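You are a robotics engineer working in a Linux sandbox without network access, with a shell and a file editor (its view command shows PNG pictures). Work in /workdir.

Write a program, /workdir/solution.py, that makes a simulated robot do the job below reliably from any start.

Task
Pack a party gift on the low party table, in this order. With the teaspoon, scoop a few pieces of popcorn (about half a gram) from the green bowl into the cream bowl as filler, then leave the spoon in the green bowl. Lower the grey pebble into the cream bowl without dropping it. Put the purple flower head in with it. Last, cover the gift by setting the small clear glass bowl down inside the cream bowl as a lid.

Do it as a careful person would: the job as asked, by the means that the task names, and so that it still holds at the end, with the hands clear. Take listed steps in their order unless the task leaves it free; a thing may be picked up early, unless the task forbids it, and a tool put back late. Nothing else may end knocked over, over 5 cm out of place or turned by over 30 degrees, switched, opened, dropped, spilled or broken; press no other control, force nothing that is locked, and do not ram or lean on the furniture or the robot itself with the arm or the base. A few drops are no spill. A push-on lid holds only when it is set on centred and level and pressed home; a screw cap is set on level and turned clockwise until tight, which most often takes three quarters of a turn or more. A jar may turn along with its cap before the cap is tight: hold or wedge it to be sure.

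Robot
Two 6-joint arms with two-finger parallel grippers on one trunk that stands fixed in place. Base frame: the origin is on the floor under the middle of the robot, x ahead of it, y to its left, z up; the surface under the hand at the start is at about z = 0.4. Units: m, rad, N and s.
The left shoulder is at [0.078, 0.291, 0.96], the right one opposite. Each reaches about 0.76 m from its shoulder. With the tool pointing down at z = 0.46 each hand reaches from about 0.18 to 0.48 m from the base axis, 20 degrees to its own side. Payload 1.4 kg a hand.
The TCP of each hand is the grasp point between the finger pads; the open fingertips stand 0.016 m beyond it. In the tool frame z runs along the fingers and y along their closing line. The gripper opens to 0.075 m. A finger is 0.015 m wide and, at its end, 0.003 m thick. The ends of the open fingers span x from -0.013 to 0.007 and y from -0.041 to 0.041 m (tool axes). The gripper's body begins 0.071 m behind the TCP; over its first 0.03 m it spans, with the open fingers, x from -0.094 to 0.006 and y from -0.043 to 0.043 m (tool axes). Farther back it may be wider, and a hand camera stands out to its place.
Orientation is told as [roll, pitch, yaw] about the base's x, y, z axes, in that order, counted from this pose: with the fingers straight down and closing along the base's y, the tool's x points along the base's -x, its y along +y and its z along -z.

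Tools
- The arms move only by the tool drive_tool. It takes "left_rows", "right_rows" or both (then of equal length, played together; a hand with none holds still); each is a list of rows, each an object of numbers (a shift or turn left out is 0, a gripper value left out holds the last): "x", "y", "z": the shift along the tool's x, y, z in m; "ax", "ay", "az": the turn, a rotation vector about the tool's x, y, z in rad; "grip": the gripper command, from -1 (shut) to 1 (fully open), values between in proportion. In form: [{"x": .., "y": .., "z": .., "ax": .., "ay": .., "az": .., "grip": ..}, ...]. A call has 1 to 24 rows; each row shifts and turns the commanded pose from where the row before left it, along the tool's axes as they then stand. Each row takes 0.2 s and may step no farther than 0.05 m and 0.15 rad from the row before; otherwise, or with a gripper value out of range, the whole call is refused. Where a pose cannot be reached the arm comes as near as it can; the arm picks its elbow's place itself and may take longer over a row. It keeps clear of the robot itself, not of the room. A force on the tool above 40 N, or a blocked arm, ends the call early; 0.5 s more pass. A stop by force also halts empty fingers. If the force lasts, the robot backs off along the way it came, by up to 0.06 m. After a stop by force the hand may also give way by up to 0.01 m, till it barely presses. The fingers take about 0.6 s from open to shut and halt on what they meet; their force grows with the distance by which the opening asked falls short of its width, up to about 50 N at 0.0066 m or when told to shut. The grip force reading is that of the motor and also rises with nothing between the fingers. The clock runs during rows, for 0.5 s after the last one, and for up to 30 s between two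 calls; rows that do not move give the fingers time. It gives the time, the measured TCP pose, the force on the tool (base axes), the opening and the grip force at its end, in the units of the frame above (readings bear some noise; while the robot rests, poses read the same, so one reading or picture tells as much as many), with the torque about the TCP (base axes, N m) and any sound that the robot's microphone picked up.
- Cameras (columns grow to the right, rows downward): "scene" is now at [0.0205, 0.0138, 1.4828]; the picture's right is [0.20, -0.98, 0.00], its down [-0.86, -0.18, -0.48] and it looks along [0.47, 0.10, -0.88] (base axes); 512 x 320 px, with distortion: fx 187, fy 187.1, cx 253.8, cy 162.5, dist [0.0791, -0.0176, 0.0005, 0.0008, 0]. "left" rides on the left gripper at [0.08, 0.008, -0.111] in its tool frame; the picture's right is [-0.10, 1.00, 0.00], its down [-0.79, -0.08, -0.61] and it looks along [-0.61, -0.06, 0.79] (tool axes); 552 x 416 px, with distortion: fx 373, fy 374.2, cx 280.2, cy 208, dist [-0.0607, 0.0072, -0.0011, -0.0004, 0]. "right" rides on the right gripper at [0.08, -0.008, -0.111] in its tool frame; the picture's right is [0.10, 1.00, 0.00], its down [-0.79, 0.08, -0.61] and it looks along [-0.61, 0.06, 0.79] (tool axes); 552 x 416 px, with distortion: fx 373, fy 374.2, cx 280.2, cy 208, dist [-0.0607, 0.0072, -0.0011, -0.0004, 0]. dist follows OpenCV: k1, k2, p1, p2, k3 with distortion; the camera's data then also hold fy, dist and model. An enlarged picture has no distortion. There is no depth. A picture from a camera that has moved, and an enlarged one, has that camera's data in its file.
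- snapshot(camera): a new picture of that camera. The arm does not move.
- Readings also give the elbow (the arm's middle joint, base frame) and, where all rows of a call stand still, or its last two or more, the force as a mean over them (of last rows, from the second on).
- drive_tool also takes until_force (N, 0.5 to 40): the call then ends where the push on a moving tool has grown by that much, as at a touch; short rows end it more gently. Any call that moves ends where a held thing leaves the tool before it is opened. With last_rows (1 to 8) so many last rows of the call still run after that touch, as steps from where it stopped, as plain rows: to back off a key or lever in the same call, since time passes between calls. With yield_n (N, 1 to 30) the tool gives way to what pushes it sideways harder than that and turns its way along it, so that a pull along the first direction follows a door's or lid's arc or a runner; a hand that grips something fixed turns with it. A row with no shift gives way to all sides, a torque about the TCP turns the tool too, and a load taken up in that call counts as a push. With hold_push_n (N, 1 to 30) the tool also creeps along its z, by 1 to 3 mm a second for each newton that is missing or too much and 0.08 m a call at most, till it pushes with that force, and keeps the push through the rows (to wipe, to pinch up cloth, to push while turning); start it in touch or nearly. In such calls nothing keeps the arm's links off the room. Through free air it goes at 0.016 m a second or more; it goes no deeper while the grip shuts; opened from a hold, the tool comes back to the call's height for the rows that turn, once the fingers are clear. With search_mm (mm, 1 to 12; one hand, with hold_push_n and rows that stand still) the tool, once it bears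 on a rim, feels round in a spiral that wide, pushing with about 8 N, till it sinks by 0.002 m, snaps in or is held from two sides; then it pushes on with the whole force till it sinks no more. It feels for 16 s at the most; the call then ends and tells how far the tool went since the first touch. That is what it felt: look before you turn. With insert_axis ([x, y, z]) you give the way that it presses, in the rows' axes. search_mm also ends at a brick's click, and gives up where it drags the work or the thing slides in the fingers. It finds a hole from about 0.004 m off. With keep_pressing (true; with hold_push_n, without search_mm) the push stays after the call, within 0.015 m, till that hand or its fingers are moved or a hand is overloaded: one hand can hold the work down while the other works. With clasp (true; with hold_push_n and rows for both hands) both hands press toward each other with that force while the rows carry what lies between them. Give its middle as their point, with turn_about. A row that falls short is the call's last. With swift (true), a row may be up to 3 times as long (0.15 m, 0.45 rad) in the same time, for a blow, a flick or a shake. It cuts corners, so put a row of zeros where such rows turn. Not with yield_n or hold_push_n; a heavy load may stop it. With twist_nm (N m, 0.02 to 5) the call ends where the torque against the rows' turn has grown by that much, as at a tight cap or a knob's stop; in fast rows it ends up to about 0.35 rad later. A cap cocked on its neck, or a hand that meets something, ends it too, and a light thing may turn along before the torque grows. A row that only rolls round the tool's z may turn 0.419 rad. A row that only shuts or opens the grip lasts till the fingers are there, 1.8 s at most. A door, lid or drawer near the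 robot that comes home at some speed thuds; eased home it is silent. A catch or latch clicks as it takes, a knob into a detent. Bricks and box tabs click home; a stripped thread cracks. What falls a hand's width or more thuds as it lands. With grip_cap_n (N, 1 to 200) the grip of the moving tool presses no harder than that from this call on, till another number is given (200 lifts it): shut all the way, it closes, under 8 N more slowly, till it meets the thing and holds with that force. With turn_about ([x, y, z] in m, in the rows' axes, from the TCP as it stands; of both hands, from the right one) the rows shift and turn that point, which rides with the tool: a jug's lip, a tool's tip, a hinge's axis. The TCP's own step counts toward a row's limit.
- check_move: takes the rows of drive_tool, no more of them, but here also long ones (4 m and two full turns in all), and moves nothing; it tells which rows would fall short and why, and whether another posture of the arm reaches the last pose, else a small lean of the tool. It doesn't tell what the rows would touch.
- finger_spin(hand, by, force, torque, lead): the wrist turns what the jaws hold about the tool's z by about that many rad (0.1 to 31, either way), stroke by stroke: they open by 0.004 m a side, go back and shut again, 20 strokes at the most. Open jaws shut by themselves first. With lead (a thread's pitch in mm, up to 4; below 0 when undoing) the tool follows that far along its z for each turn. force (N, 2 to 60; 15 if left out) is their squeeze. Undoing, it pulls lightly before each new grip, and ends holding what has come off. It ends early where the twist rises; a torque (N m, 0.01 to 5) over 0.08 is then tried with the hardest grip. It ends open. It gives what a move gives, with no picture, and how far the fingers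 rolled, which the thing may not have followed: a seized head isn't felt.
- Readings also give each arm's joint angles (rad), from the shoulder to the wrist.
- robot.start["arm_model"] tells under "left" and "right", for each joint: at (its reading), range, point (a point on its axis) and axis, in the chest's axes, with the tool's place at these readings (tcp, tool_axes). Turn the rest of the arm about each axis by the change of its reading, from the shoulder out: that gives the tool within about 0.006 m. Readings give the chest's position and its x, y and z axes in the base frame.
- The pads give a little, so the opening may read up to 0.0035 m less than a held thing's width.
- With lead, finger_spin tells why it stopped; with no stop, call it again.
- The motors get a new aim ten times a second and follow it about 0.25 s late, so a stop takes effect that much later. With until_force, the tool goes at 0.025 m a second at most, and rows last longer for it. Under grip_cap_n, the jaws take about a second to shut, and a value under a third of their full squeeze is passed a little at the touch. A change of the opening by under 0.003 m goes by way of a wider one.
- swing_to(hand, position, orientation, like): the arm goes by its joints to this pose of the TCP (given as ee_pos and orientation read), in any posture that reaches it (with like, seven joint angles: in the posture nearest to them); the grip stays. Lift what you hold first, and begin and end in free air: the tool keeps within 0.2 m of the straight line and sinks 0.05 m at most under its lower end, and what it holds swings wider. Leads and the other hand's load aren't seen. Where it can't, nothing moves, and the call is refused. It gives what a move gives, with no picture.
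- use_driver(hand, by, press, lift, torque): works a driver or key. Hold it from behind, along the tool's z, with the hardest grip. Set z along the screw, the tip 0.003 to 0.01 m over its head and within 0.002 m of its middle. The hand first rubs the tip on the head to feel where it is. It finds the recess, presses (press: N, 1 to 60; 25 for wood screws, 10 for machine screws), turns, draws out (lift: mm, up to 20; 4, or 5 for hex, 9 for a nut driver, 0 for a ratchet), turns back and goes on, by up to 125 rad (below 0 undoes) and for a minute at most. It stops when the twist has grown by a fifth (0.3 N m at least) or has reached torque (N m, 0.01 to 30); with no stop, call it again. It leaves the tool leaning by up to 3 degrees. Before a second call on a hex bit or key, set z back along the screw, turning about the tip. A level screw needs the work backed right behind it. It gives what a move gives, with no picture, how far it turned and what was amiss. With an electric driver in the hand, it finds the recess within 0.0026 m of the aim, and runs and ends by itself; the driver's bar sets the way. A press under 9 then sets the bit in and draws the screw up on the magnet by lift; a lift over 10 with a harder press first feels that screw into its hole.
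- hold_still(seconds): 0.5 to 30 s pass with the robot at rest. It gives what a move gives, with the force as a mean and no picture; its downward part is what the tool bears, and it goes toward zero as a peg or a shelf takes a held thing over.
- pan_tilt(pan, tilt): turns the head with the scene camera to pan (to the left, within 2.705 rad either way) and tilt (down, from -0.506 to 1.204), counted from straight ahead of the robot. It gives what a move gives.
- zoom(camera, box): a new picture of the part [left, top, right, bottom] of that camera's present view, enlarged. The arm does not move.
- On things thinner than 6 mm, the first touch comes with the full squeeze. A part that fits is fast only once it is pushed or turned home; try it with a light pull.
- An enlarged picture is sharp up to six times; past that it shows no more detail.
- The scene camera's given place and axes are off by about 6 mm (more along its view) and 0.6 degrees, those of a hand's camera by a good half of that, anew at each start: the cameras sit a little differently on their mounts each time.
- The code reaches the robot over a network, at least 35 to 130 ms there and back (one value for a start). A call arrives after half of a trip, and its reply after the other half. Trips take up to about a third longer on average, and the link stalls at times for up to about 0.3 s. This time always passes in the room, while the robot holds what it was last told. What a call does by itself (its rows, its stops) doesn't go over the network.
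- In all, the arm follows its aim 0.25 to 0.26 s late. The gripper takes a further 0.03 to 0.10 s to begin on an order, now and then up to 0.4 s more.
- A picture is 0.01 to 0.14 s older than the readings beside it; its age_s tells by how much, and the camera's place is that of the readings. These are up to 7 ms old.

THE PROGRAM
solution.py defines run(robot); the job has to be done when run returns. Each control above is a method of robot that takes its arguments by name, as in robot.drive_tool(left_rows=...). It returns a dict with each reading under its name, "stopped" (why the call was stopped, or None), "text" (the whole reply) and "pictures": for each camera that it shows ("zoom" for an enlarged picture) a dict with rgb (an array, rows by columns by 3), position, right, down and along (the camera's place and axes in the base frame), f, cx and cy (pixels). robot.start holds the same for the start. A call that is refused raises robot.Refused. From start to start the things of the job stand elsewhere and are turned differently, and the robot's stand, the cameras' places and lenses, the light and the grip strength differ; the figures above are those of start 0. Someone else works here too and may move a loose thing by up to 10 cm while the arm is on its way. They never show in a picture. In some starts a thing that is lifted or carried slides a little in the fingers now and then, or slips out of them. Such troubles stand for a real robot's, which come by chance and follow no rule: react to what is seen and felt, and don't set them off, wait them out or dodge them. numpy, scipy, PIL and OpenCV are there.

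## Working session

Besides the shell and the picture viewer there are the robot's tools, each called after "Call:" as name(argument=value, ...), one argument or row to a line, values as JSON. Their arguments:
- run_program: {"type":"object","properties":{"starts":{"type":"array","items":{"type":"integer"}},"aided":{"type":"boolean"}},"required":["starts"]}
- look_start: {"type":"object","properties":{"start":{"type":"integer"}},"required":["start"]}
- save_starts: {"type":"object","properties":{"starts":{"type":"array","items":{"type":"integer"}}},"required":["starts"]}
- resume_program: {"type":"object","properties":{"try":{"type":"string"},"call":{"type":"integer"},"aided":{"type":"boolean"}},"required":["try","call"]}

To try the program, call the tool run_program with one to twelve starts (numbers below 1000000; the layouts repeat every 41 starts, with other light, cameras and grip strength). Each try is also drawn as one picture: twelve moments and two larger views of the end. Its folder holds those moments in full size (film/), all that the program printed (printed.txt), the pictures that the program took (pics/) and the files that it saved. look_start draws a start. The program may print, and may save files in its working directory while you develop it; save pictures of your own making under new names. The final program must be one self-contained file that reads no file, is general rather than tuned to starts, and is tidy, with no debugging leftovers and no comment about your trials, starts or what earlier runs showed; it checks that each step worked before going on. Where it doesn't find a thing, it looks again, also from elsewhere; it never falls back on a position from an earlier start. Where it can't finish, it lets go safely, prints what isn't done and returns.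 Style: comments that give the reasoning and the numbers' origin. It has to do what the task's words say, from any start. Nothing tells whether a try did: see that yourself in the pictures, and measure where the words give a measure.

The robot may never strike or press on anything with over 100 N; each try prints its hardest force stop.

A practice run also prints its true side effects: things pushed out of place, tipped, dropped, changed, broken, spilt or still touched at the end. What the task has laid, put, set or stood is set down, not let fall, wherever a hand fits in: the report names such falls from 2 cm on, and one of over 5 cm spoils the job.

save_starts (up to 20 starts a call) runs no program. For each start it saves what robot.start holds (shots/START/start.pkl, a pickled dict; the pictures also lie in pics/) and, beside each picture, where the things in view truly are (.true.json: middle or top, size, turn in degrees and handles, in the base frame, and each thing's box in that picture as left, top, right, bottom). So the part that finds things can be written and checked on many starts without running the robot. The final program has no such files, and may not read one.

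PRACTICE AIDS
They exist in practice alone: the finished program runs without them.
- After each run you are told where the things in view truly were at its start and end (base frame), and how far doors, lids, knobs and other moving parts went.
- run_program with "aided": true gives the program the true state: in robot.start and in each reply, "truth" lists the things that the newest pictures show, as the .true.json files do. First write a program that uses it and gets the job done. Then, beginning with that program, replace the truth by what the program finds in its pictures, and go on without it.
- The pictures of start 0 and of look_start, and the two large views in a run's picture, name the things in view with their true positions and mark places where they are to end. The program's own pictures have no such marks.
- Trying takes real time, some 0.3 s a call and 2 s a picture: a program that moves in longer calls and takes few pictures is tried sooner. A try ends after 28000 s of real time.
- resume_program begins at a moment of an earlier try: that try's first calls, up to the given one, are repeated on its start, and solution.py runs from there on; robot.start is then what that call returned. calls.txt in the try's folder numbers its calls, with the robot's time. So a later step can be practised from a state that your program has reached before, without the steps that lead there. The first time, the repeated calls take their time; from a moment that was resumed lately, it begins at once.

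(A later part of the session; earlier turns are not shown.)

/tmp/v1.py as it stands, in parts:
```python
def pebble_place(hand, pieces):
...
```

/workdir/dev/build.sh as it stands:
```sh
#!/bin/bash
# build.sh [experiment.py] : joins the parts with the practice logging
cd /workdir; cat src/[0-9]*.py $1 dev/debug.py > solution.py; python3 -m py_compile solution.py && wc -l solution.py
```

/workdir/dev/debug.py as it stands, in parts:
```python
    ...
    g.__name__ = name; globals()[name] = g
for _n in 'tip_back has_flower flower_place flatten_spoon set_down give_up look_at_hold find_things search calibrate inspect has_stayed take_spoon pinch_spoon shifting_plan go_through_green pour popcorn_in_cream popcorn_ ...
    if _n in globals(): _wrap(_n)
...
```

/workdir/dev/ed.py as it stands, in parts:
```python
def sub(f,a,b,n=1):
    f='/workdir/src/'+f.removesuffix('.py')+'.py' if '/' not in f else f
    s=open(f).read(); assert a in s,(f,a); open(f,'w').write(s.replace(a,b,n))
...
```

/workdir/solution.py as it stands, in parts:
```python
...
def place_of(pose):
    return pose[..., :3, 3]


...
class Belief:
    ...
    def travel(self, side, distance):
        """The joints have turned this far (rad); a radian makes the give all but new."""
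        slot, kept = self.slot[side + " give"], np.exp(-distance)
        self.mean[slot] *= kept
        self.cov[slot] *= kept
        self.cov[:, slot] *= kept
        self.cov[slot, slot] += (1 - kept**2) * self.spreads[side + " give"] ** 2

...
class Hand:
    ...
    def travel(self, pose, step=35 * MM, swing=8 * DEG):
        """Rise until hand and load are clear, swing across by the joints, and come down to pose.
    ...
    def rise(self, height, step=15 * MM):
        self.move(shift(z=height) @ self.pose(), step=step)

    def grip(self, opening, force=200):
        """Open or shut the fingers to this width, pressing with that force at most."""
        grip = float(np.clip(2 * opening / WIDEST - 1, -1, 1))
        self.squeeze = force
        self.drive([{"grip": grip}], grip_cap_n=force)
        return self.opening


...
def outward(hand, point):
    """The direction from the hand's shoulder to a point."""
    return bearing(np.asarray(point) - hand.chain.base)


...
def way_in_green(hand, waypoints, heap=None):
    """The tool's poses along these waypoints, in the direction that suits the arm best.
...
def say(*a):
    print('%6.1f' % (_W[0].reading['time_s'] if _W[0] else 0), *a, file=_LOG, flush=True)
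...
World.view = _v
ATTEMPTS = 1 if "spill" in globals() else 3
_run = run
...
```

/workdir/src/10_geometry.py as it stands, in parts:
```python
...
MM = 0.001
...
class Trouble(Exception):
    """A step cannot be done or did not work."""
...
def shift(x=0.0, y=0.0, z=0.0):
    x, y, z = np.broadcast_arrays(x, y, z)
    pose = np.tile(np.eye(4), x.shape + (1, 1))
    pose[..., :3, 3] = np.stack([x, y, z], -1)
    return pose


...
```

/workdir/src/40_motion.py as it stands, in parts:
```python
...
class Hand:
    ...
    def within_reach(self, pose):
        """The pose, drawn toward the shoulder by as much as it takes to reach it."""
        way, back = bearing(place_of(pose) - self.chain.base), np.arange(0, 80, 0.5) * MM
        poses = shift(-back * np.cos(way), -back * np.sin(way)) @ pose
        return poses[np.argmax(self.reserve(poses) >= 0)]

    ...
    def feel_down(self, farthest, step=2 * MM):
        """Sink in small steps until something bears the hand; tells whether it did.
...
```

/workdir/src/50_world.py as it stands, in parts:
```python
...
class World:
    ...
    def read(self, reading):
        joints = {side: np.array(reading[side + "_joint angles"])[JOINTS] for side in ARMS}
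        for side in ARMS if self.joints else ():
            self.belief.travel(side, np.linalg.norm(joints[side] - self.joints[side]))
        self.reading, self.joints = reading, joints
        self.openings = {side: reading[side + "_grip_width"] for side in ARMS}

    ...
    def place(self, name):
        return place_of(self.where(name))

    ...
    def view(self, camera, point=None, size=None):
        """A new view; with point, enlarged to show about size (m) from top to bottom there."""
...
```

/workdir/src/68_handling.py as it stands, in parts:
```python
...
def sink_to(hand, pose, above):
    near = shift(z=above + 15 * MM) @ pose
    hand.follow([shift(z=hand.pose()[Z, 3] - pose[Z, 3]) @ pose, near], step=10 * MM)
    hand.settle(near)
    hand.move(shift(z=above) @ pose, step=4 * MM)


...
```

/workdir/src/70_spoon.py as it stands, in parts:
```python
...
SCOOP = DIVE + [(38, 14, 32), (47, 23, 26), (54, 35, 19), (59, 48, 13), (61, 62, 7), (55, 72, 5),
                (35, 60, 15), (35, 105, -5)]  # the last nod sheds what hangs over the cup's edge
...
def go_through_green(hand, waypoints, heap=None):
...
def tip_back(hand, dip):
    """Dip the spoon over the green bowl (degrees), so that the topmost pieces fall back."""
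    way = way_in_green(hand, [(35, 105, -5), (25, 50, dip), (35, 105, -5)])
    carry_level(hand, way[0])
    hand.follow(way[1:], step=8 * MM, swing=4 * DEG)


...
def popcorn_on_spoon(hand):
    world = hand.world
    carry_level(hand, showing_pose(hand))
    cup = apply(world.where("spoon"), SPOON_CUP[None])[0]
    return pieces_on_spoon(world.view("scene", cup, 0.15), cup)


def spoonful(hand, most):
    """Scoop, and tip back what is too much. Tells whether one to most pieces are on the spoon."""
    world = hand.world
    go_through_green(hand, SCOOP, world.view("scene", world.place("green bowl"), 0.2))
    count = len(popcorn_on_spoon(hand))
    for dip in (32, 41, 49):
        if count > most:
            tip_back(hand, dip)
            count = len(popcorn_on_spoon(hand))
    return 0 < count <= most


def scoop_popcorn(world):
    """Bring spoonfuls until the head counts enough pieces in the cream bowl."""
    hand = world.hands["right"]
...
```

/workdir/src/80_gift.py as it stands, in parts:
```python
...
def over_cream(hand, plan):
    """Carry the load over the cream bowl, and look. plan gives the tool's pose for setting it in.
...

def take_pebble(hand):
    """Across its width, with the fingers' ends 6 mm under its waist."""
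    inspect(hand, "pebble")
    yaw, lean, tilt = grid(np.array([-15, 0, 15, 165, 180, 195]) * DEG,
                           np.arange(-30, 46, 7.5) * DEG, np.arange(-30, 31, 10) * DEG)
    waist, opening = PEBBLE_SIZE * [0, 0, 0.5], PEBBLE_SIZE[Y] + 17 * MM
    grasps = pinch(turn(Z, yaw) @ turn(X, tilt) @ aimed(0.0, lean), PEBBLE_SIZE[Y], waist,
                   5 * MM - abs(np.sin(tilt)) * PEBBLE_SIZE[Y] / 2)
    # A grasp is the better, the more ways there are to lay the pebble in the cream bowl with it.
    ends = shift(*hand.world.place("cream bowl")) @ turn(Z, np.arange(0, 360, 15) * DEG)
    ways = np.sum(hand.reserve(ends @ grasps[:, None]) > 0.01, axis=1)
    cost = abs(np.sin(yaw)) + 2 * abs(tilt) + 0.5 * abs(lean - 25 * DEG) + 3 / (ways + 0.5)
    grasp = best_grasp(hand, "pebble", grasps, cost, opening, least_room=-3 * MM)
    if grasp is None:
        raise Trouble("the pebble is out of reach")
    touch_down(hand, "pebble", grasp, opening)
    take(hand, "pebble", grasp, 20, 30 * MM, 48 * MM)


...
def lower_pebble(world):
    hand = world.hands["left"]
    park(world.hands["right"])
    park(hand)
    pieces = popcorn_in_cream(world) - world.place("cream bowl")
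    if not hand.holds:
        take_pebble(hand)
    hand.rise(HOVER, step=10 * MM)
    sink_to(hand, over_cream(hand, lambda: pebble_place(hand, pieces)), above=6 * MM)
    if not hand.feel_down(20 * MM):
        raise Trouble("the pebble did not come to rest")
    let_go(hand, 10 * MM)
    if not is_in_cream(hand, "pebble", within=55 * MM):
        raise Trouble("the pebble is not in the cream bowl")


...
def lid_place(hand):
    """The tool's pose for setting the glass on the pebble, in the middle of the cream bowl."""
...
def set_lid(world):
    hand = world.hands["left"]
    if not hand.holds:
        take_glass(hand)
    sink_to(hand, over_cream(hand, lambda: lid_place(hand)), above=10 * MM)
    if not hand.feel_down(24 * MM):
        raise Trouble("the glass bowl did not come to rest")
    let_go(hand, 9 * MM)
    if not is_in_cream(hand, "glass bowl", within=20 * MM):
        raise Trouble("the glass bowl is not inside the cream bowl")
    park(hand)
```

View /tmp/m.png

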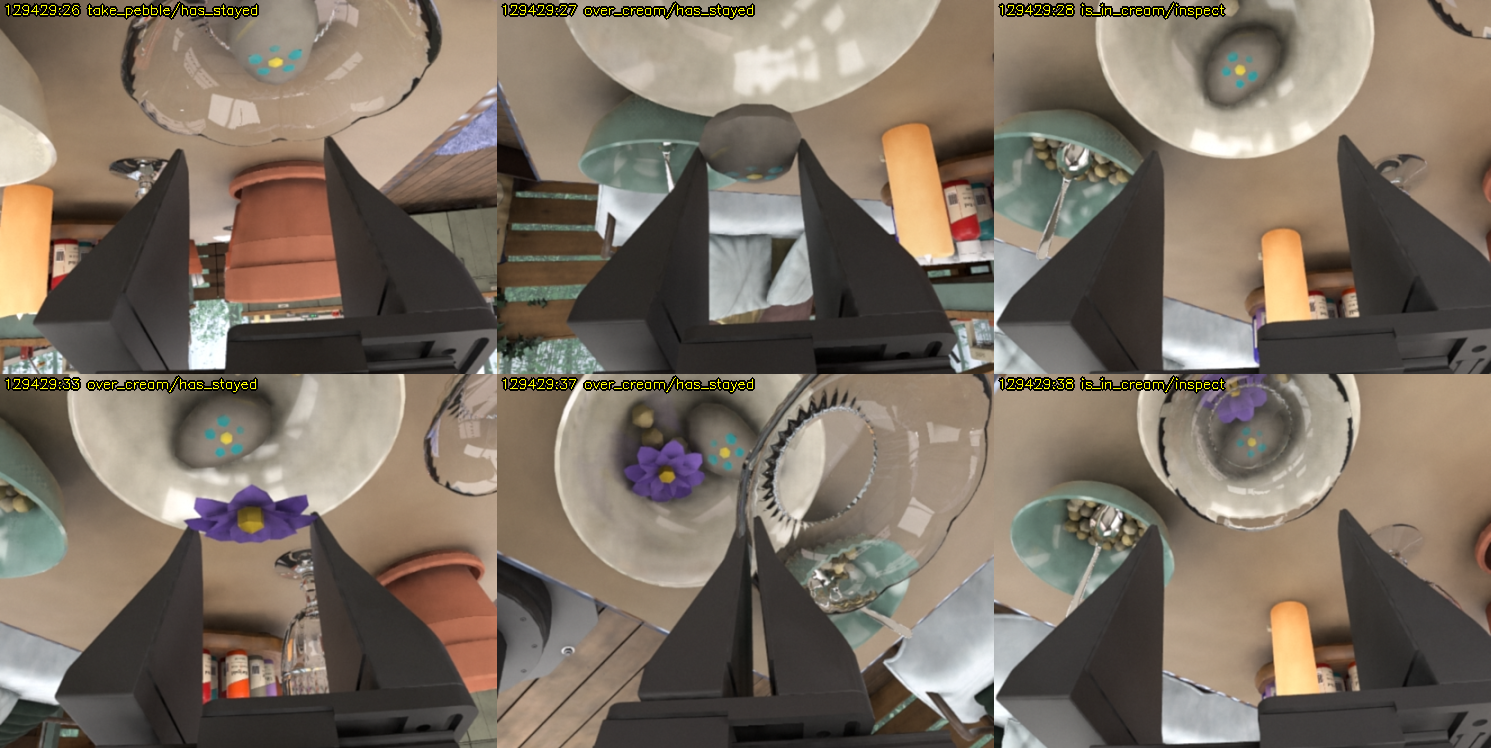

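```bash
cd /workdir; cat dev/ed.py; head -30 dev/exp10.py; echo ....; head -20 dev/exp9.py; ls runs | cut -c1-3 | sort | uniq -c | tr '\n' ' '; grep -l "NOT STAYED" runs/0[23]*/log.txt | wc -l; grep -h "slipped\|leaves\|left the" runs/*/log.txt | head
```

```text
def sub(f,a,b,n=1):
    f='/workdir/src/'+f.removesuffix('.py')+'.py' if '/' not in f else f
    s=open(f).read(); assert a in s,(f,a); open(f,'w').write(s.replace(a,b,n))
def cut(f,a,b,new=''):
    """replace from the start of a up to the start of b"""
    f='/workdir/src/'+f.removesuffix('.py')+'.py' if '/' not in f else f
    s=open(f).read(); i=s.index(a); j=s.index(b,i+1) if b else len(s); open(f,'w').write(s[:i]+new+s[j:])


SKINS["green bowl"] = np.concatenate([ring(*level) for level in BOWL_WALL])
def weigh(hand, q, label, cycles):
    w = hand.world; d = np.array([0.04, 0.04, -0.04, 0.04, 0.04, 0.04]); out = []
    for k in range(cycles):
        pair = []
        for s in (1, -1):
            hand.play(np.linspace(hand.aim, q + s * d, 6)[1:], touching=True)
            hand.play(np.linspace(q + s * d, q, 13)[1:], touching=True)
            w.call("hold_still", seconds=1.0)
            r = w.call("hold_still", seconds=6)
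            pair.append(r["right_mean force"] + r["left_mean force"])
        out.append(pair); say('WEIGH', label, k, pair, hand.joints * 1e3)
    m = np.mean(out, 1)
    print(label, 'Fz', ' '.join('%.3f' % v for v in m[:, 2]), 'mean', ' '.join('%.3f' % v for v in m[1:].mean(0)))
def spill(world):
    hand = world.hands["right"]; name = "green bowl"
    inspect(hand, name); world.tag = 'count'; world.view("right", world.place(name) + [0, 0, 0.015], 0.11); world.tag = ''
    aside, spin = grid(np.arange(-90, 91, 10) * DEG, np.array([-90, 90]) * DEG)
    way = outward(hand, world.place(name)) + aside
    grasps = turn(Z, way) @ shift(-62.5 * MM, 0, 41 * MM) @ aimed(0.0, 25 * DEG, spin) @ shift(z=-16 * MM)
    grasp = best_grasp(hand, name, grasps, 0.3 * abs(aside) + 0.01 * spin, 28 * MM, ignore=[name])
    come_down(hand, name, grasp, 28 * MM); take(hand, name, grasp, 200, 1.0 * MM, 10 * MM)
    hand.rise(0.25, step=10 * MM)
    p = hand.pose(); hand.move(shift(0.47 - p[0, 3], -0.29 - p[1, 3]) @ p, step=10 * MM)
    q = hand.joints.copy(); held = hand.held(); rng = np.random.default_rng(0)
    Q = q + rng.uniform(-1, 1, (40000, 6)) * [0.1, 0.5, 0.6, 2, 1.6, 3.5]
    Q = Q[np.all((Q > hand.low + 0.1) & (Q < hand.high - 0.1), 1)]
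    B = hand.chain.forward(Q) @ held
....
def tilt(world):
    world.view("right")
    return [t["tilt"] for t in world.truth if t["name"] == "teaspoon"]
def pinch_trials(world):
    hand = world.hands["right"]
    take_spoon(hand)
    home = shift(-0.025) @ hand.source
    for k, off in enumerate((0, 0, 0, 0, 3, 3, -3, -3)):
        sign = 1 if k % 2 else -1
        set_down(hand, home @ turn(X, sign * 16 * DEG), 22 * MM)
        inspect(hand, "spoon")
        a = [t["tilt"] for t in world.truth if t["name"] == "teaspoon"]
        touch_down(hand, "spoon", shift(0, off * MM) @ spoon_grasps(-50 * MM, SCOOPING_LEANS)[2], 2 * MM)
        p = tilt(world)
        hand.rise(10 * MM, step=3 * MM)
        grasp = SCOOPING_GRASPS[2]
        touch_down(hand, "spoon", grasp, 28 * MM)
        q = [t["tilt"] for t in world.truth if t["name"] == "teaspoon"]
        take(hand, "spoon", grasp, 200, 0.001, 0.02)
        hand.rise(30 * MM); is_held_flat(hand, 1)
      1 002       1 004       3 005       1 006       2 007       8 008       2 009       1 010       1 011       3 012       1 013       1 014       2 015       1 016       1 017       6 018       1 019       2 020       3 021       2 022       2 023       2 024       8 025      10 026      10 027      10 028       4 029      12 030       1 031       1 032      12 033      12 034 33
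 335.7 ODD drive_tool stopped in row 3 (left hand): the held thing left the tool; the commanded pose is now the measured one {'stopped in row 3 (left hand)': 'the held thing left the tool; the commanded pose is now the measured one'}
 335.7 TROUBLE lower_pebble the left arm halted: stopped in row 3 (left hand): the held thing left the tool; the commanded pose is now the measured one
 361.1 ODD drive_tool stopped in row 3 (left hand): the held thing left the tool; the commanded pose is now the measured one {'stopped in row 3 (left hand)': 'the held thing left the tool; the commanded pose is now the measured one'}
 361.1 TROUBLE take_pebble the left arm halted: stopped in row 3 (left hand): the held thing left the tool; the commanded pose is now the measured one
 361.1 TROUBLE lower_pebble the left arm halted: stopped in row 3 (left hand): the held thing left the tool; the commanded pose is now the measured one
 385.6 ODD drive_tool stopped in row 3 (left hand): the held thing left the tool; the commanded pose is now the measured one {'stopped in row 3 (left hand)': 'the held thing left the tool; the commanded pose is now the measured one'}
 385.6 TROUBLE lower_pebble the left arm halted: stopped in row 3 (left hand): the held thing left the tool; the commanded pose is now the measured one
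```

```bash
cd /workdir; cat > /tmp/e.py <<'E'
exec(open('/workdir/dev/ed.py').read())
sub('70_spoon','''    """Scoop, and tip back what is too much. Tells whether one to most pieces are on the spoon."""
    world = hand.world
    go_through_green(hand, SCOOP, world.view("scene", world.place("green bowl"), 0.2))
    count = len(popcorn_on_spoon(hand))
    for dip in (32, 41, 49):
        if count > most:
            tip_back(hand, dip)
            count = len(popcorn_on_spoon(hand))
    return 0 < count <= most
''','''    """Scoop, and tip back what is too much. Tells whether one to most pieces are on the spoon.

    The first, slight tipping leaves one layer in the cup, so that no piece hides another.
    """
    world = hand.world
    go_through_green(hand, SCOOP, world.view("scene", world.place("green bowl"), 0.2))
    for dip in (32, 41, 49):
        tip_back(hand, dip)
        count = len(popcorn_on_spoon(hand))
        if count <= most:
            return count > 0
    return False
''')
sub('80_gift','''def take_pebble(hand):''','''def seat(hand, pose, above):
    """Lower the load into the cream bowl by feel, the tool to about this pose.

    Popcorn or the flower may hold it up by 14 mm. If it stops higher, it has met the
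    sloping wall, and would slide down from there: then it is tried nearer the middle.
    """
    for _ in range(3):
        sink_to(hand, pose, above)
        if not hand.feel_down(above + 14 * MM):
            raise Trouble(f"the {hand.holds} did not come to rest")
        if hand.pose()[Z, 3] - pose[Z, 3] < 15 * MM:
            return
        inward = hand.world.place("cream bowl") - hand.world.place(hand.holds)
        pose = hand.within_reach(shift(*inward[:2] / 2) @ pose)


def take_pebble(hand):''')
sub('80_gift','''    sink_to(hand, over_cream(hand, lambda: pebble_place(hand, pieces)), above=6 * MM)
    if not hand.feel_down(20 * MM):
        raise Trouble("the pebble did not come to rest")
''','''    seat(hand, over_cream(hand, lambda: pebble_place(hand, pieces)), above=6 * MM)
''')
sub('80_gift','''    sink_to(hand, over_cream(hand, lambda: lid_place(hand)), above=10 * MM)
    if not hand.feel_down(24 * MM):
        raise Trouble("the glass bowl did not come to rest")
''','''    seat(hand, over_cream(hand, lambda: lid_place(hand)), above=10 * MM)
''')
E
python3 /tmp/e.py; sed -i "s/for _n in 'tip_back /for _n in 'seat tip_back /" dev/debug.py; dev/build.sh
```

```text
2349 solution.py
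```

```bash
cd /workdir; grep -n "def seat" -A15 src/80_gift.py; grep -n "def spoonful" -A14 src/70_spoon.py; grep -l "held thing left" runs/*/log.txt; grep -c "NOT STAYED" runs/03[034]*/log.txt | grep -v ":0"
```

```text
46:def seat(hand, pose, above):
47-    """Lower the load into the cream bowl by feel, the tool to about this pose.
48-
49-    Popcorn or the flower may hold it up by 14 mm. If it stops higher, it has met the
50-    sloping wall, and would slide down from there: then it is tried nearer the middle.
51-    """
52-    for _ in range(3):
53-        sink_to(hand, pose, above)
54-        if not hand.feel_down(above + 14 * MM):
55-            raise Trouble(f"the {hand.holds} did not come to rest")
56-        if hand.pose()[Z, 3] - pose[Z, 3] < 15 * MM:
57-            return
58-        inward = hand.world.place("cream bowl") - hand.world.place(hand.holds)
59-        pose = hand.within_reach(shift(*inward[:2] / 2) @ pose)
60-
61-
303:def spoonful(hand, most):
304-    """Scoop, and tip back what is too much. Tells whether one to most pieces are on the spoon.
305-
306-    The first, slight tipping leaves one layer in the cup, so that no piece hides another.
307-    """
308-    world = hand.world
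309-    go_through_green(hand, SCOOP, world.view("scene", world.place("green bowl"), 0.2))
310-    for dip in (32, 41, 49):
311-        tip_back(hand, dip)
312-        count = len(popcorn_on_spoon(hand))
313-        if count <= most:
314-            return count > 0
315-    return False
316-
317-
runs/021_start23/log.txt
runs/030_start41001/log.txt:1
runs/030_start451007/log.txt:1
runs/030_start533008/log.txt:1
runs/030_start697012/log.txt:1
runs/033_start82055/log.txt:1
runs/033_start82139/log.txt:1
runs/033_start82223/log.txt:1
runs/033_start82349/log.txt:1
runs/033_start82475/log.txt:3
```

```bash
cd /workdir; cat > dev/exp11.py <<'E'


# ---- practice only: own faults, to exercise the recovery
_DONE = set()
def _late(world): return int(abs(world.robot.start["left_ee_pos"][1]) * 1e4) % 2
def _fumble(hand, up):
    say('FUMBLE', hand.holds, place_of(hand.pose()) * 1e3); print('fumble', hand.holds, 'late' if not up else 'early')
    cap = hand.squeeze; name = hand.holds; b = hand.world.belief
    hand.grip(hand.opening + 16 * MM)
    if up: hand.rise(up)
    hand.grip(0, cap)
_take0 = take
def take(hand, name, *a):
    _take0(hand, name, *a)
    if name not in _DONE and (not _late(hand.world) or name in ('pebble', 'glass bowl')):
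        _DONE.add(name); hand.rise(8 * MM); _fumble(hand, 45 * MM)
_green0 = go_through_green
def go_through_green(hand, waypoints, heap=None):
    if 'spoon' not in _DONE:
        _DONE.add('spoon'); hand.travel(way_in_green(hand, waypoints, heap)[0]); _fumble(hand, 0)
    _green0(hand, waypoints, heap)
_over0 = over_cream
def over_cream(hand, plan):
    if hand.holds == 'flower' and 'flower' not in _DONE:
        _DONE.add('flower'); hand.rise(60 * MM); _fumble(hand, 0)
    pose = _over0(hand, plan)
    if hand.holds == 'pebble':
        way = outward(hand, place_of(pose)); pose = hand.within_reach(shift(0.028 * np.cos(way), 0.028 * np.sin(way)) @ pose)
    return pose
E
dev/build.sh dev/exp11.py; sed -i 's/^ATTEMPTS = 1 if "spill" in globals() else 3/ATTEMPTS = 5/' solution.py; python3 -m py_compile solution.py
```

```text
2378 solution.py
```

Call:
run_program(
  starts=[129429,128277,127413,128853,37,38],
)

```text
start 129429: the program ran to its end; ended at 587 s after 410 calls; force stops 0; side effects: fresh flower head was let fall 5 cm into its place; picture: runs/035_start129429/film.png
truly, at the start (base frame, m): teaspoon middle [0.53, -0.353, 0.407], turned 21.0 degrees; snack bowl middle [0.503, -0.154, 0.431], turned -108.0 degrees; snack bowl middle [0.5, 0.03, 0.431], turned 180.0 degrees; painted pebble middle [0.542, 0.189, 0.416], turned 180.0 degrees; fresh flower head middle [0.515, 0.295, 0.406], turned -96.0 degrees; glass rinse bowl middle [0.54, 0.19, 0.42], turned 180.0 degrees; fine paint brush middle [0.435, 0.225, 0.403], turned 0.0 degrees; fine paint brush middle [0.428, 0.223, 0.403], turned 0.0 degrees; fine paint brush middle [0.442, 0.227, 0.403], turned 0.0 degrees; fine paint brush middle [0.421, 0.221, 0.403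], turned -1.0 degrees; fine paint brush middle [0.406, 0.227, 0.403], turned -1.0 degrees; fine paint brush middle [0.413, 0.219, 0.403], turned -1.0 degrees; fine paint brush middle [0.399, 0.225, 0.403], turned -1.0 degrees
truly, at the end (base frame, m): teaspoon middle [0.512, -0.182, 0.443], turned 109.0 degrees; snack bowl middle [0.503, -0.154, 0.431], turned -108.0 degrees; snack bowl middle [0.503, 0.027, 0.431], turned 180.0 degrees; glass rinse bowl middle [0.506, 0.02, 0.455], turned 147.0 degrees; fine paint brush middle [0.406, 0.227, 0.403], turned -1.0 degrees; fine paint brush middle [0.399, 0.225, 0.403], turned -1.0 degrees; fine paint brush middle [0.413, 0.219, 0.403], turned -1.0 degrees; fine paint brush middle [0.421, 0.221, 0.403], turned -1.0 degrees; fine paint brush middle [0.428, 0.223, 0.403], turned 0.0 degrees; fine paint brush middle [0.435, 0.225, 0.403], turned 0.0 degrees; fine paint brush middle [0.442, 0.227, 0.403], turned 0.0 degrees
truly, parts that move: candle switch slides from 0 (shut) to 9 (open) mm: 9 at the start, 9 to 9 on the way, 9 at the end; flip lid turns from 0 (shut) to 150 (open) degrees: -0 at the start, -0 to -0 on the way, -0 at the end; flip lid turns from 0 (shut) to 150 (open) degrees: -0 at the start, -0 to -0 on the way, -0 at the end; flip lid turns from 0 (shut) to 150 (open) degrees: -0 at the start, -0 to -0 on the way, -0 at the end; flip lid turns from 0 (shut) to 150 (open) degrees: -0 at the start, -0 to -0 on the way, -0 at the end; flip lid turns from 0 (shut) to 150 (open) degrees: -0 at the start, -0 to -0 on the way, -0 at the end
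fumble spoon early
scoop_popcorn: the right arm halted: the spoon has slipped out
fumble pebble early
lower_pebble: the left arm halted: the pebble has slipped out
fumble flower early
put_flower: the left arm halted: the flower has slipped out
put_flower: the left arm fell short
fumble glass bowl early
set_lid: the left arm halted: the glass bowl has slipped out
set_lid: the glass bowl is not where it was
The gift is packed.

start 128277: the program ran to its end; ended at 585 s after 412 calls; force stops 0; side effects: none; picture: runs/035_start128277/film.png
truly, at the start (base frame, m): teaspoon middle [0.54, -0.282, 0.407], turned 92.0 degrees; snack bowl middle [0.388, -0.154, 0.431], turned -106.0 degrees; snack bowl middle [0.387, 0.034, 0.431], turned -82.0 degrees; painted pebble middle [0.441, 0.19, 0.416], turned 180.0 degrees; fresh flower head middle [0.552, 0.223, 0.406], turned -82.0 degrees; glass rinse bowl middle [0.44, 0.19, 0.42], turned 180.0 degrees; fine paint brush middle [0.342, 0.228, 0.403], turned 0.0 degrees; fine paint brush middle [0.335, 0.226, 0.403], turned 0.0 degrees; fine paint brush middle [0.328, 0.224, 0.403], turned 0.0 degrees; fine paint brush middle [0.321, 0.222, 0.403], turned -1.0 degrees; fine paint brush middle [0.313, 0.22, 0.403], turned -1.0 degrees; fine paint brush middle [0.306, 0.228, 0.403], turned -1.0 degrees; fine paint brush middle [0.299, 0.226, 0.403], turned -1.0 degrees; glass goblet middle [0.638, 0.049, 0.49], turned 100.0 degrees; flameless candle middle [0.673, -0.116, 0.473], turned -30.0 degrees; flip lid middle [0.76, -0.158, 0.548], turned to -0.0 degrees (shut 0.0, open 150.0)
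truly, at the end (base frame, m): teaspoon middle [0.379, -0.191, 0.445], turned 76.0 degrees; snack bowl middle [0.388, -0.154, 0.431], turned -106.0 degrees; snack bowl middle [0.39, 0.028, 0.431], turned -78.0 degrees; glass rinse bowl middle [0.393, 0.023, 0.453], turned 139.0 degrees; fine paint brush middle [0.342, 0.228, 0.403], turned 0.0 degrees; fine paint brush middle [0.335, 0.226, 0.403], turned 0.0 degrees; fine paint brush middle [0.306, 0.228, 0.403], turned -1.0 degrees; fine paint brush middle [0.328, 0.224, 0.403], turned 0.0 degrees; fine paint brush middle [0.299, 0.226, 0.403], turned -1.0 degrees; fine paint brush middle [0.321, 0.222, 0.403], turned -1.0 degrees; fine paint brush middle [0.313, 0.22, 0.403], turned -1.0 degrees
truly, parts that move: flip lid turns from 0 (shut) to 150 (open) degrees: -0 at the start, -0 to -0 on the way, -0 at the end; flip lid turns from 0 (shut) to 150 (open) degrees: -0 at the start, -0 to -0 on the way, -0 at the end; flip lid turns from 0 (shut) to 150 (open) degrees: -0 at the start, -0 to -0 on the way, -0 at the end; candle switch slides from 0 (shut) to 9 (open) mm: 9 at the start, 9 to 9 on the way, 9 at the end; flip lid turns from 0 (shut) to 150 (open) degrees: -0 at the start, -0 to -0 on the way, -0 at the end; flip lid turns from 0 (shut) to 150 (open) degrees: -0 at the start, -0 to -0 on the way, -0 at the end; flip lid turns from 0 (shut) to 150 (open) degrees: -0 at the start, -0 to -0 on the way, -0 at the end
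fumble spoon late
scoop_popcorn: the right arm halted: the spoon has slipped out
fumble pebble early
lower_pebble: the left arm halted: the pebble has slipped out
fumble flower late
put_flower: the left arm halted: the flower has slipped out
fumble glass bowl early
set_lid: the left arm halted: the glass bowl has slipped out
The gift is packed.

start 127413: the program ran to its end; ended at 603 s after 433 calls; force stops 1, the hardest at 40 N; side effects: none; picture: runs/035_start127413/film.png
truly, at the start (base frame, m): teaspoon middle [0.318, -0.303, 0.407], turned -9.0 degrees; snack bowl middle [0.347, -0.095, 0.431], turned -165.0 degrees; snack bowl middle [0.424, 0.088, 0.431], turned 84.0 degrees; painted pebble middle [0.442, 0.239, 0.416], turned 180.0 degrees; fresh flower head middle [0.464, 0.359, 0.406], turned 108.0 degrees; glass rinse bowl middle [0.44, 0.24, 0.42], turned 180.0 degrees; fine paint brush middle [0.342, 0.277, 0.403], turned 0.0 degrees; fine paint brush middle [0.335, 0.275, 0.403], turned 0.0 degrees; fine paint brush middle [0.328, 0.273, 0.403], turned 0.0 degrees; fine paint brush middle [0.321, 0.271, 0.403], turned -1.0 degrees; fine paint brush middle [0.313, 0.269, 0.403], turned -1.0 degrees; fine paint brush middle [0.306, 0.277, 0.403], turned -1.0 degrees; fine paint brush middle [0.299, 0.275, 0.403], turned -1.0 degrees; glass goblet middle [0.638, 0.099, 0.49], turned 100.0 degrees; flameless candle middle [0.673, -0.066, 0.473], turned -30.0 degrees; large clay pot middle [0.717, 0.243, 0.476], turned 33.0 degrees
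truly, at the end (base frame, m): teaspoon middle [0.343, -0.133, 0.445], turned 88.0 degrees; snack bowl middle [0.347, -0.095, 0.431], turned -165.0 degrees; snack bowl middle [0.428, 0.088, 0.431], turned 85.0 degrees; glass rinse bowl middle [0.432, 0.087, 0.447], turned 149.0 degrees; fine paint brush middle [0.342, 0.277, 0.403], turned 0.0 degrees; fine paint brush middle [0.335, 0.275, 0.403], turned 0.0 degrees; fine paint brush middle [0.328, 0.273, 0.403], turned 0.0 degrees; fine paint brush middle [0.306, 0.277, 0.403], turned -1.0 degrees; fine paint brush middle [0.321, 0.271, 0.403], turned -1.0 degrees; fine paint brush middle [0.299, 0.275, 0.403], turned -1.0 degrees; fine paint brush middle [0.313, 0.269, 0.403], turned -1.0 degrees
truly, parts that move: candle switch slides from 0 (shut) to 9 (open) mm: 9 at the start, 9 to 9 on the way, 9 at the end; flip lid turns from 0 (shut) to 150 (open) degrees: -0 at the start, -0 to -0 on the way, -0 at the end
scoop_popcorn: the right arm halted: stopped in row 1 (right hand): the force on the tool passed its limit at 40 N (the readings are from after the stop); the commanded pose is now the measured one
fumble spoon early
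scoop_popcorn: the right arm halted: the spoon has slipped out
fumble pebble early
lower_pebble: the left arm halted: the pebble has slipped out
fumble flower early
put_flower: the left arm halted: the flower has slipped out
fumble glass bowl early
set_lid: the left arm halted: the glass bowl has slipped out
The gift is packed.

start 128853: the program ran to its end; ended at 541 s after 407 calls; force stops 0; side effects: none; picture: runs/035_start128853/film.png
truly, at the start (base frame, m): teaspoon middle [0.372, -0.34, 0.407], turned -73.0 degrees; snack bowl middle [0.448, -0.134, 0.431], turned -2.0 degrees; snack bowl middle [0.45, 0.03, 0.431], turned 180.0 degrees; painted pebble middle [0.492, 0.189, 0.416], turned 180.0 degrees; fresh flower head middle [0.504, 0.315, 0.406], turned -99.0 degrees; glass rinse bowl middle [0.49, 0.19, 0.42], turned 180.0 degrees; fine paint brush middle [0.392, 0.227, 0.403], turned 0.0 degrees; fine paint brush middle [0.385, 0.225, 0.403], turned 0.0 degrees; fine paint brush middle [0.378, 0.223, 0.403], turned 0.0 degrees; fine paint brush middle [0.371, 0.221, 0.403], turned -1.0 degrees; fine paint brush middle [0.363, 0.219, 0.403], turned -1.0 degrees; fine paint brush middle [0.356, 0.227, 0.403], turned -1.0 degrees; fine paint brush middle [0.349, 0.225, 0.403], turned -1.0 degrees; glass goblet middle [0.688, 0.049, 0.49], turned 100.0 degrees; large clay pot middle [0.767, 0.193, 0.476], turned 33.0 degrees; flameless candle middle [0.723, -0.116, 0.473], turned -30.0 degrees
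truly, at the end (base frame, m): teaspoon middle [0.436, -0.167, 0.444], turned 77.0 degrees; snack bowl middle [0.448, -0.134, 0.431], turned -2.0 degrees; snack bowl middle [0.451, 0.029, 0.431], turned -179.0 degrees; fresh flower head middle [0.441, 0.048, 0.42], turned -172.0 degrees; glass rinse bowl middle [0.458, 0.023, 0.456], turned 154.0 degrees; fine paint brush middle [0.356, 0.227, 0.403], turned -1.0 degrees; fine paint brush middle [0.349, 0.225, 0.403], turned -1.0 degrees; fine paint brush middle [0.392, 0.227, 0.403], turned 0.0 degrees; fine paint brush middle [0.385, 0.225, 0.403], turned 0.0 degrees; fine paint brush middle [0.378, 0.223, 0.403], turned 0.0 degrees; fine paint brush middle [0.371, 0.221, 0.403], turned -1.0 degrees; fine paint brush middle [0.363, 0.219, 0.403], turned -1.0 degrees
truly, parts that move: candle switch slides from 0 (shut) to 9 (open) mm: 9 at the start, 9 to 9 on the way, 9 at the end; flip lid turns from 0 (shut) to 150 (open) degrees: -0 at the start, -0 to -0 on the way, -0 at the end; flip lid turns from 0 (shut) to 150 (open) degrees: -0 at the start, -0 to -0 on the way, -0 at the end; flip lid turns from 0 (shut) to 150 (open) degrees: -0 at the start, -0 to -0 on the way, -0 at the end; flip lid turns from 0 (shut) to 150 (open) degrees: -0 at the start, -0 to -0 on the way, -0 at the end; flip lid turns from 0 (shut) to 150 (open) degrees: -0 at the start, -0 to -0 on the way, -0 at the end
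scoop_popcorn: the fingers missed the spoon
fumble spoon early
scoop_popcorn: the right arm halted: the spoon has slipped out
fumble pebble early
lower_pebble: the left arm halted: the pebble has slipped out
fumble flower early
put_flower: the left arm halted: the flower has slipped out
fumble glass bowl early
set_lid: the left arm halted: the glass bowl has slipped out
The gift is packed.

start 37: the program ran to its end; ended at 808 s after 520 calls; force stops 1, the hardest at 40 N; side effects: none; picture: runs/035_start37/film.png
truly, at the start (base frame, m): teaspoon middle [0.584, -0.363, 0.407], turned -118.0 degrees; snack bowl middle [0.44, -0.18, 0.431], turned 180.0 degrees; snack bowl middle [0.45, -0.02, 0.431], turned 180.0 degrees; painted pebble middle [0.491, 0.139, 0.416], turned 180.0 degrees; fresh flower head middle [0.503, 0.261, 0.406], turned 78.0 degrees; glass rinse bowl middle [0.49, 0.14, 0.42], turned 180.0 degrees; fine paint brush middle [0.363, 0.169, 0.403], turned -1.0 degrees; fine paint brush middle [0.371, 0.171, 0.403], turned -1.0 degrees; fine paint brush middle [0.378, 0.173, 0.403], turned 0.0 degrees; fine paint brush middle [0.385, 0.175, 0.403], turned 0.0 degrees; fine paint brush middle [0.392, 0.177, 0.403], turned 0.0 degrees; fine paint brush middle [0.356, 0.177, 0.403], turned -1.0 degrees; fine paint brush middle [0.349, 0.175, 0.403], turned -1.0 degrees; glass goblet middle [0.688, -0.001, 0.49], turned 100.0 degrees; flameless candle middle [0.723, -0.166, 0.473], turned -30.0 degrees; candle switch middle [0.709, -0.192, 0.424], slid to 0.009 (shut 0.0, open 0.009)
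truly, at the end (base frame, m): teaspoon middle [0.436, -0.214, 0.444], turned 89.0 degrees; snack bowl middle [0.44, -0.18, 0.431], turned 180.0 degrees; snack bowl middle [0.45, -0.02, 0.431], turned 180.0 degrees; glass rinse bowl middle [0.454, -0.026, 0.447], turned 157.0 degrees; fine paint brush middle [0.356, 0.177, 0.403], turned -1.0 degrees; fine paint brush middle [0.349, 0.175, 0.403], turned -1.0 degrees; fine paint brush middle [0.392, 0.177, 0.403], turned 0.0 degrees; fine paint brush middle [0.385, 0.175, 0.403], turned 0.0 degrees; fine paint brush middle [0.378, 0.173, 0.403], turned 0.0 degrees; fine paint brush middle [0.371, 0.171, 0.403], turned -1.0 degrees; fine paint brush middle [0.363, 0.169, 0.403], turned -1.0 degrees
truly, parts that move: candle switch slides from 0 (shut) to 9 (open) mm: 9 at the start, 9 to 9 on the way, 9 at the end; flip lid turns from 0 (shut) to 150 (open) degrees: -0 at the start, -0 to -0 on the way, -0 at the end; flip lid turns from 0 (shut) to 150 (open) degrees: -0 at the start, -0 to -0 on the way, -0 at the end; flip lid turns from 0 (shut) to 150 (open) degrees: -0 at the start, -0 to -0 on the way, -0 at the end; flip lid turns from 0 (shut) to 150 (open) degrees: -0 at the start, -0 to -0 on the way, -0 at the end; flip lid turns from 0 (shut) to 150 (open) degrees: -0 at the start, -0 to -0 on the way, -0 at the end; flip lid turns from 0 (shut) to 150 (open) degrees: -0 at the start, -0 to -0 on the way, -0 at the end
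fumble spoon early
scoop_popcorn: the right arm halted: the spoon has slipped out
scoop_popcorn: the fingers missed the spoon
fumble pebble early
lower_pebble: the left arm halted: the pebble has slipped out
fumble flower early
put_flower: the left arm halted: the flower has slipped out
put_flower: the fingers missed the flower
fumble glass bowl early
set_lid: the left arm halted: the glass bowl has slipped out
The gift is packed.

start 38: the program ran to its end; ended at 653 s after 420 calls; force stops 1, the hardest at 40 N; side effects: none; picture: runs/035_start38/film.png
truly, at the start (base frame, m): teaspoon middle [0.465, -0.293, 0.407], turned -110.0 degrees; snack bowl middle [0.442, -0.128, 0.431], turned -177.0 degrees; snack bowl middle [0.494, 0.041, 0.431], turned -2.0 degrees; painted pebble middle [0.542, 0.189, 0.416], turned 180.0 degrees; fresh flower head middle [0.522, 0.323, 0.406], turned 9.0 degrees; glass rinse bowl middle [0.54, 0.19, 0.42], turned 180.0 degrees; fine paint brush middle [0.442, 0.227, 0.403], turned 0.0 degrees; fine paint brush middle [0.435, 0.225, 0.403], turned 0.0 degrees; fine paint brush middle [0.428, 0.223, 0.403], turned 0.0 degrees; fine paint brush middle [0.421, 0.221, 0.403], turned -1.0 degrees; fine paint brush middle [0.413, 0.219, 0.403], turned -1.0 degrees; fine paint brush middle [0.406, 0.227, 0.403], turned -1.0 degrees; fine paint brush middle [0.399, 0.225, 0.403], turned -1.0 degrees; glass goblet middle [0.738, 0.049, 0.49], turned 100.0 degrees; large clay pot middle [0.817, 0.193, 0.476], turned 33.0 degrees
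truly, at the end (base frame, m): teaspoon middle [0.446, -0.162, 0.444], turned 105.0 degrees; snack bowl middle [0.442, -0.128, 0.431], turned -177.0 degrees; snack bowl middle [0.499, 0.039, 0.431], turned -3.0 degrees; painted pebble middle [0.506, 0.038, 0.415], turned 129.0 degrees; fresh flower head middle [0.526, 0.315, 0.406], turned 10.0 degrees; glass rinse bowl middle [0.543, 0.189, 0.42], turned 180.0 degrees; fine paint brush middle [0.406, 0.227, 0.403], turned -1.0 degrees; fine paint brush middle [0.399, 0.225, 0.403], turned -1.0 degrees; fine paint brush middle [0.413, 0.219, 0.403], turned -1.0 degrees; fine paint brush middle [0.421, 0.221, 0.403], turned -1.0 degrees; fine paint brush middle [0.428, 0.223, 0.403], turned 0.0 degrees; fine paint brush middle [0.435, 0.225, 0.403], turned 0.0 degrees; fine paint brush middle [0.442, 0.227, 0.403], turned 0.0 degrees
truly, parts that move: candle switch slides from 0 (shut) to 9 (open) mm: 9 at the start, 9 to 9 on the way, 9 at the end; flip lid turns from 0 (shut) to 150 (open) degrees: -0 at the start, -0 to -0 on the way, -0 at the end
fumble spoon early
scoop_popcorn: the right arm halted: the spoon has slipped out
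fumble pebble early
lower_pebble: the left arm halted: the pebble has slipped out
fumble flower early
solution.py:2347: RuntimeWarning: invalid value encountered in arccos
  P = r @ a[0].held(); say('PLAN flower r %.0f tilt %.0f z %.0f' % (apart(place_of(P), _W[0].place('cream bowl')) * 1e3, np.arccos(P[2, 2]) / DEG, P[2, 3] * 1e3 - 400), (place_of(P) - _W[0].place('cream bowl')) * 1e3)
put_flower: the left arm halted: the flower has slipped out
put_flower: the left arm fell short
put_flower: the left arm fell short
put_flower: the left arm fell short
put_flower: the left arm fell short
Not done: put the flower in with it; cover the gift with the glass bowl
```

```bash
cd /workdir; python3 dev/sum.py 035 | cut -c1-420; sed -n '/FUMBLE flower/,$p' runs/035_start38/log.txt | grep -v "learn\|>> has_fl\|PIC" | cut -c1-190 | head -60
```

```text
start37 shifting_plan draw_in shifting_plan flatten_spoon w4.6 w0.0 [100.8 take_spoon the right arm halted: the spoon has slipped out] w0.0 shifting_plan flatten_spoon w1.8 [140.5 pinch_spoon the fingers missed the spoon] [156.2 ODD hold_still stopped (right hand): the force on the tool passed its limit at 40 N (the readings are from after the stop); the commanded pose is now ] shifting_plan flatten_spoon w4.6 T0.7 f
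start38 w5.8 w0.0 [74.8 take_spoon the right arm halted: the spoon has slipped out] w0.0 flatten_spoon w5.8 c0 s1 c1 s1 c2 s1 c3 c3 w39.1 w0.0 [362.9 lower_pebble the left arm halted: the pebble has slipped out] w0.0 c3 w39.1 T29.4 T6.8 c3 w47.4 w0.0 [480.2 over_cream the left arm halted: the flower has slipped out] w0.0 c3 search w46.9 [541.0 put_flower the left arm fell short] w46.9 c3 [567.5 put_flower the left ar
start127413 [56.4 ODD drive_tool stopped in row 1 (right hand): the force on the tool passed its limit at 40 N (the readings are from after the stop); the commanded pos] [56.4 pinch_spoon the right arm halted: stopped in row 1 (right hand): the force on the tool passed its limit at 40 N (the readings are from after the stop); the commanded pose is now the measured one] flatten_spoon w5.8 w0.0 [108.1 take_spoon the ri
start128277 shifting_plan w5.0 T-5.7 flatten_spoon w5.7 c0 w0.0 [130.5 go_through_green the right arm halted: the spoon has slipped out] w0.0 w5.6 c0 s2 c2 s3 s3 s1 c3 c3 w38.9 w0.0 [331.6 lower_pebble the left arm halted: the pebble has slipped out] w0.0 c3 w38.6 T1.8 c2 w44.9 w0.0 [432.1 over_cream the left arm halted: the flower has slipped out] w0.0 c2 search w44.7 w2.8 w0.0 [521.1 over_cream the left arm halted:
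start128853 w0.0 [58.0 pinch_spoon the fingers missed the spoon] flatten_spoon w5.5 w0.0 [114.5 take_spoon the right arm halted: the spoon has slipped out] w0.0 flatten_spoon w5.7 c0 s3 c3 c3 w38.5 w0.0 [279.9 lower_pebble the left arm halted: the pebble has slipped out] w0.0 c3 w39.0 T11.2 c0 w47.8 w0.0 [379.6 over_cream the left arm halted: the flower has slipped out] w0.0 c0 search w47.8 w2.7 w0.0 [473.8 over_crea
start129429 w5.8 w0.0 [64.2 take_spoon the right arm halted: the spoon has slipped out] w0.0 flatten_spoon w5.8 c0 s2 c2 s1 c3 c3 w38.9 w0.0 [271.4 lower_pebble the left arm halted: the pebble has slipped out] w0.0 c3 w39.2 T20.4 T-0.6 c5 w47.5 w0.0 [380.2 over_cream the left arm halted: the flower has slipped out] w0.0 c5 search w47.5 [444.4 put_flower the left arm fell short] w47.5 c5 w2.9 w0.0 [502.0 over_cream th
 468.9 FUMBLE flower [499.6 318.4 430.1]
 470.0 l grip 63 cap 200 -> 63.4 0.0
 471.2 l   n3 at [500.3 319.5 475.1] err [0.9 0.  0.1] dq [ 0  1 -7  8  0  0] F [ 3.5  0.2 -4.4] w 63.4
 475.9 l grip 0 cap 4 -> 0.0 1.9
 475.9 >> over_cream
 475.9 >> flower_place
 475.9 PLAN flower r 30 tilt nan z 32 [-29.   -7.8  32.5]
 480.2 l   n18 at [486.9  37.  507.8] err [-0.1 -1.3  1.1] dq [ 3 -3  4 -3  2  1] F [-4.   2.9  5.3] w 0.0
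 480.2 TROUBLE over_cream the left arm halted: the flower has slipped out
 480.2 TROUBLE put_flower the left arm halted: the flower has slipped out
 480.2 >> recover
 483.2 l grip 0 cap 4 -> 0.0 1.6
 483.2 >> put_flower
 487.2 l   n17 at [330.7 463.3 696.6] err [ 1.4  2.6 -3.4] dq [  1  20 -21   7   7 -14] F [ 4.   2.7 -3.6] w 0.0
 487.2 >> popcorn_in_cream
 487.2 COUNT popcorn_in_cream 3
 487.2 >> take_flower
 487.2 >> inspect flower
 491.6 l   n16 at [464.4  53.9 519.3] err [1.7 0.5 1.5] dq [-4 -5  4 -3 -1  8] F [-7.5  4.8  5.7] w 0.0
 492.8 l grip 75 cap 200 -> 75.0 0.0
 495.8 l   n4 at [458.1  35.5 518.2] err [ 1.7 -0.5  0.3] dq [  0  12 -30  20   2 -10] F [-6.   4.7  6.1] w 75.0
 496.9 >> search flower
 501.0 l   n16 at [330.1 458.8 700.1] err [-0.6  0.9  0.2] dq [-3 -4  6 -7  2  5] F [ 4.1  1.9 -3.1] w 75.0
 501.9 r   n1 at [ 329.3 -458.7  698.6] err [-0.7  1.3 -1.4] dq [  1   0   9 -11  -1   4] F [ 0.8 -1.  -3.9] w 21.7
 504.9 l   n9 at [482.3 314.  514.9] err [-6.7 -4.3 -2. ] dq [  8 -13  44 -22  -1   7] F [-11.6   1.6   7.9] w 75.0
 507.5 l grip 68 cap 200 -> 67.9 0.0
 510.1 l   n10 at [501.2 324.1 469.1] err [5.3 1.9 2. ] dq [ -5   0  -6 -11  -4  -5] F [-5.1  0.3  6.3] w 67.9
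 510.1 >> has_stayed flower
 513.0 l   n4 at [487.  318.5 441.7] err [ 0.7 -0.6  0.5] dq [ 1 -1 -8 14 -1  2] F [-4.9  0.5  6.6] w 67.9
 514.9 l   n6 at [491.9 320.1 421.9] err [-2.7  0.4 -1.2] dq [ 0  1  4  1  2 -3] F [-3.7  1.1  6.4] w 67.9
 515.7 l T n1 at [491.4 320.1 420.1] err [-0.5 -0.   0.2] dq [ 0 -2  5 -3  0  0] F [-2.7  0.3  4.3] w 67.9
 516.5 l T n1 at [492.5 320.2 418.9] err [0.6 0.1 1.1] dq [ 0 -4  2  2  0  0] F [-3.1 -0.5  4.6] w 67.9
 517.4 l T n1 at [493.2 320.3 417.2] err [1.3 0.2 1.4] dq [ 0 -4  1  1  0  0] F [-4.1  0.   6. ] w 67.9
 518.2 l T n1 at [492.  320.4 414.2] err [0.1 0.2 0.3] dq [ 0 -1 -2  5  0  0] F [-3.  -1.4  6.1] w 67.9
 519.0 l T n1 at [492.6 320.4 412.9] err [0.7 0.3 1. ] dq [-1 -3 -1  7  0  0] F [-4.3  0.6  7.7] w 67.9
 519.9 l T n1 at [493.2 320.5 413.3] err [1.3 0.4 3.4] dq [ -1 -12   5  12   0   0] F [-4.1 -0.5  8.1] w 67.9
 519.9 TOUCH True tip -3.9 
 520.8 l   n1 at [491.7 320.7 413.9] err [-1.4  0.1 -1.5] dq [ 0  4 -3  3  1  0] F [ 4.1  0.9 -0.6] w 67.9
 523.6 l grip 0 cap 4 -> 46.9 7.5
 524.8 l   n3 at [490.  321.  423.8] err [-0.6 -0.  -0.4] dq [0 1 1 0 0 0] F [ 2.1  1.3 -5.9] w 46.9
 524.8 >> over_cream
 524.8 >> flower_place
 524.8 PLAN flower r 30 tilt 12 z 32 [-29.   -7.8  32.3]
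 530.4 l   n24 at [486.   43.5 511.8] err [ 0.5  2.6 -0.2] dq [-4 -4 10 -5  3 -4] F [-9.5  6.2  6.1] w 46.9
 530.4 >> has_stayed cream bowl
 531.5 >> flower_place
 531.5 PLAN flower r 30 tilt 12 z 32 [-29.   -7.8  32.3]
 533.3 l   n3 at [485.8  37.8 514.1] err [ 1.3 -0.4  1.4] dq [-3 -3  1 -2 -6  1] F [-4.7  3.6  4.1] w 46.9
 535.8 l   n9 at [451.   30.7 463.6] err [-1.6  0.3 -1.7] dq [ 3  4 -2  0  5 -1] F [-9.4  6.9  8. ] w 46.9
 536.8 l   n2 at [455.7  30.4 467.2] err [ 2.8 -0.9  2. ] dq [ -2   4 -20  14  -1   1] F [-1.7  0.7  1.4] w 46.9
 538.1 l   n3 at [450.5  32.6 462.6] err [-2.4  1.5 -2.7] dq [ 0  3  6 -5 -1 -3] F [-1.4  0.   1.5] w 46.9
 539.3 l   n3 at [454.8  28.9 467.6] err [ 1.7 -2.4  2.6] dq [ 1 -8  6 -5 -1  4] F [ 2.  -1.2 -3.4] w 46.9
 541.0 l   n5 at [479.6  13.  481. ] err [ 26.1 -17.6  32.3] dq [ -1 -78  30 -20  -4  -3] F [-14.4  10.2  18.1] w 46.9
 541.0 TROUBLE put_flower the left arm fell short
 541.0 >> recover
 543.9 l grip 0 cap 4 -> 46.9 7.1
 543.9 >> put_flower
 548.4 l   n19 at [318.4 464.9 695.1] err [-13.8   6.8  -5.6] dq [ -6  20   1  13  61 -12] F [ 5.6  1.6 -4.3] w 46.9
 548.4 >> popcorn_in_cream
 548.4 COUNT popcorn_in_cream 3
```

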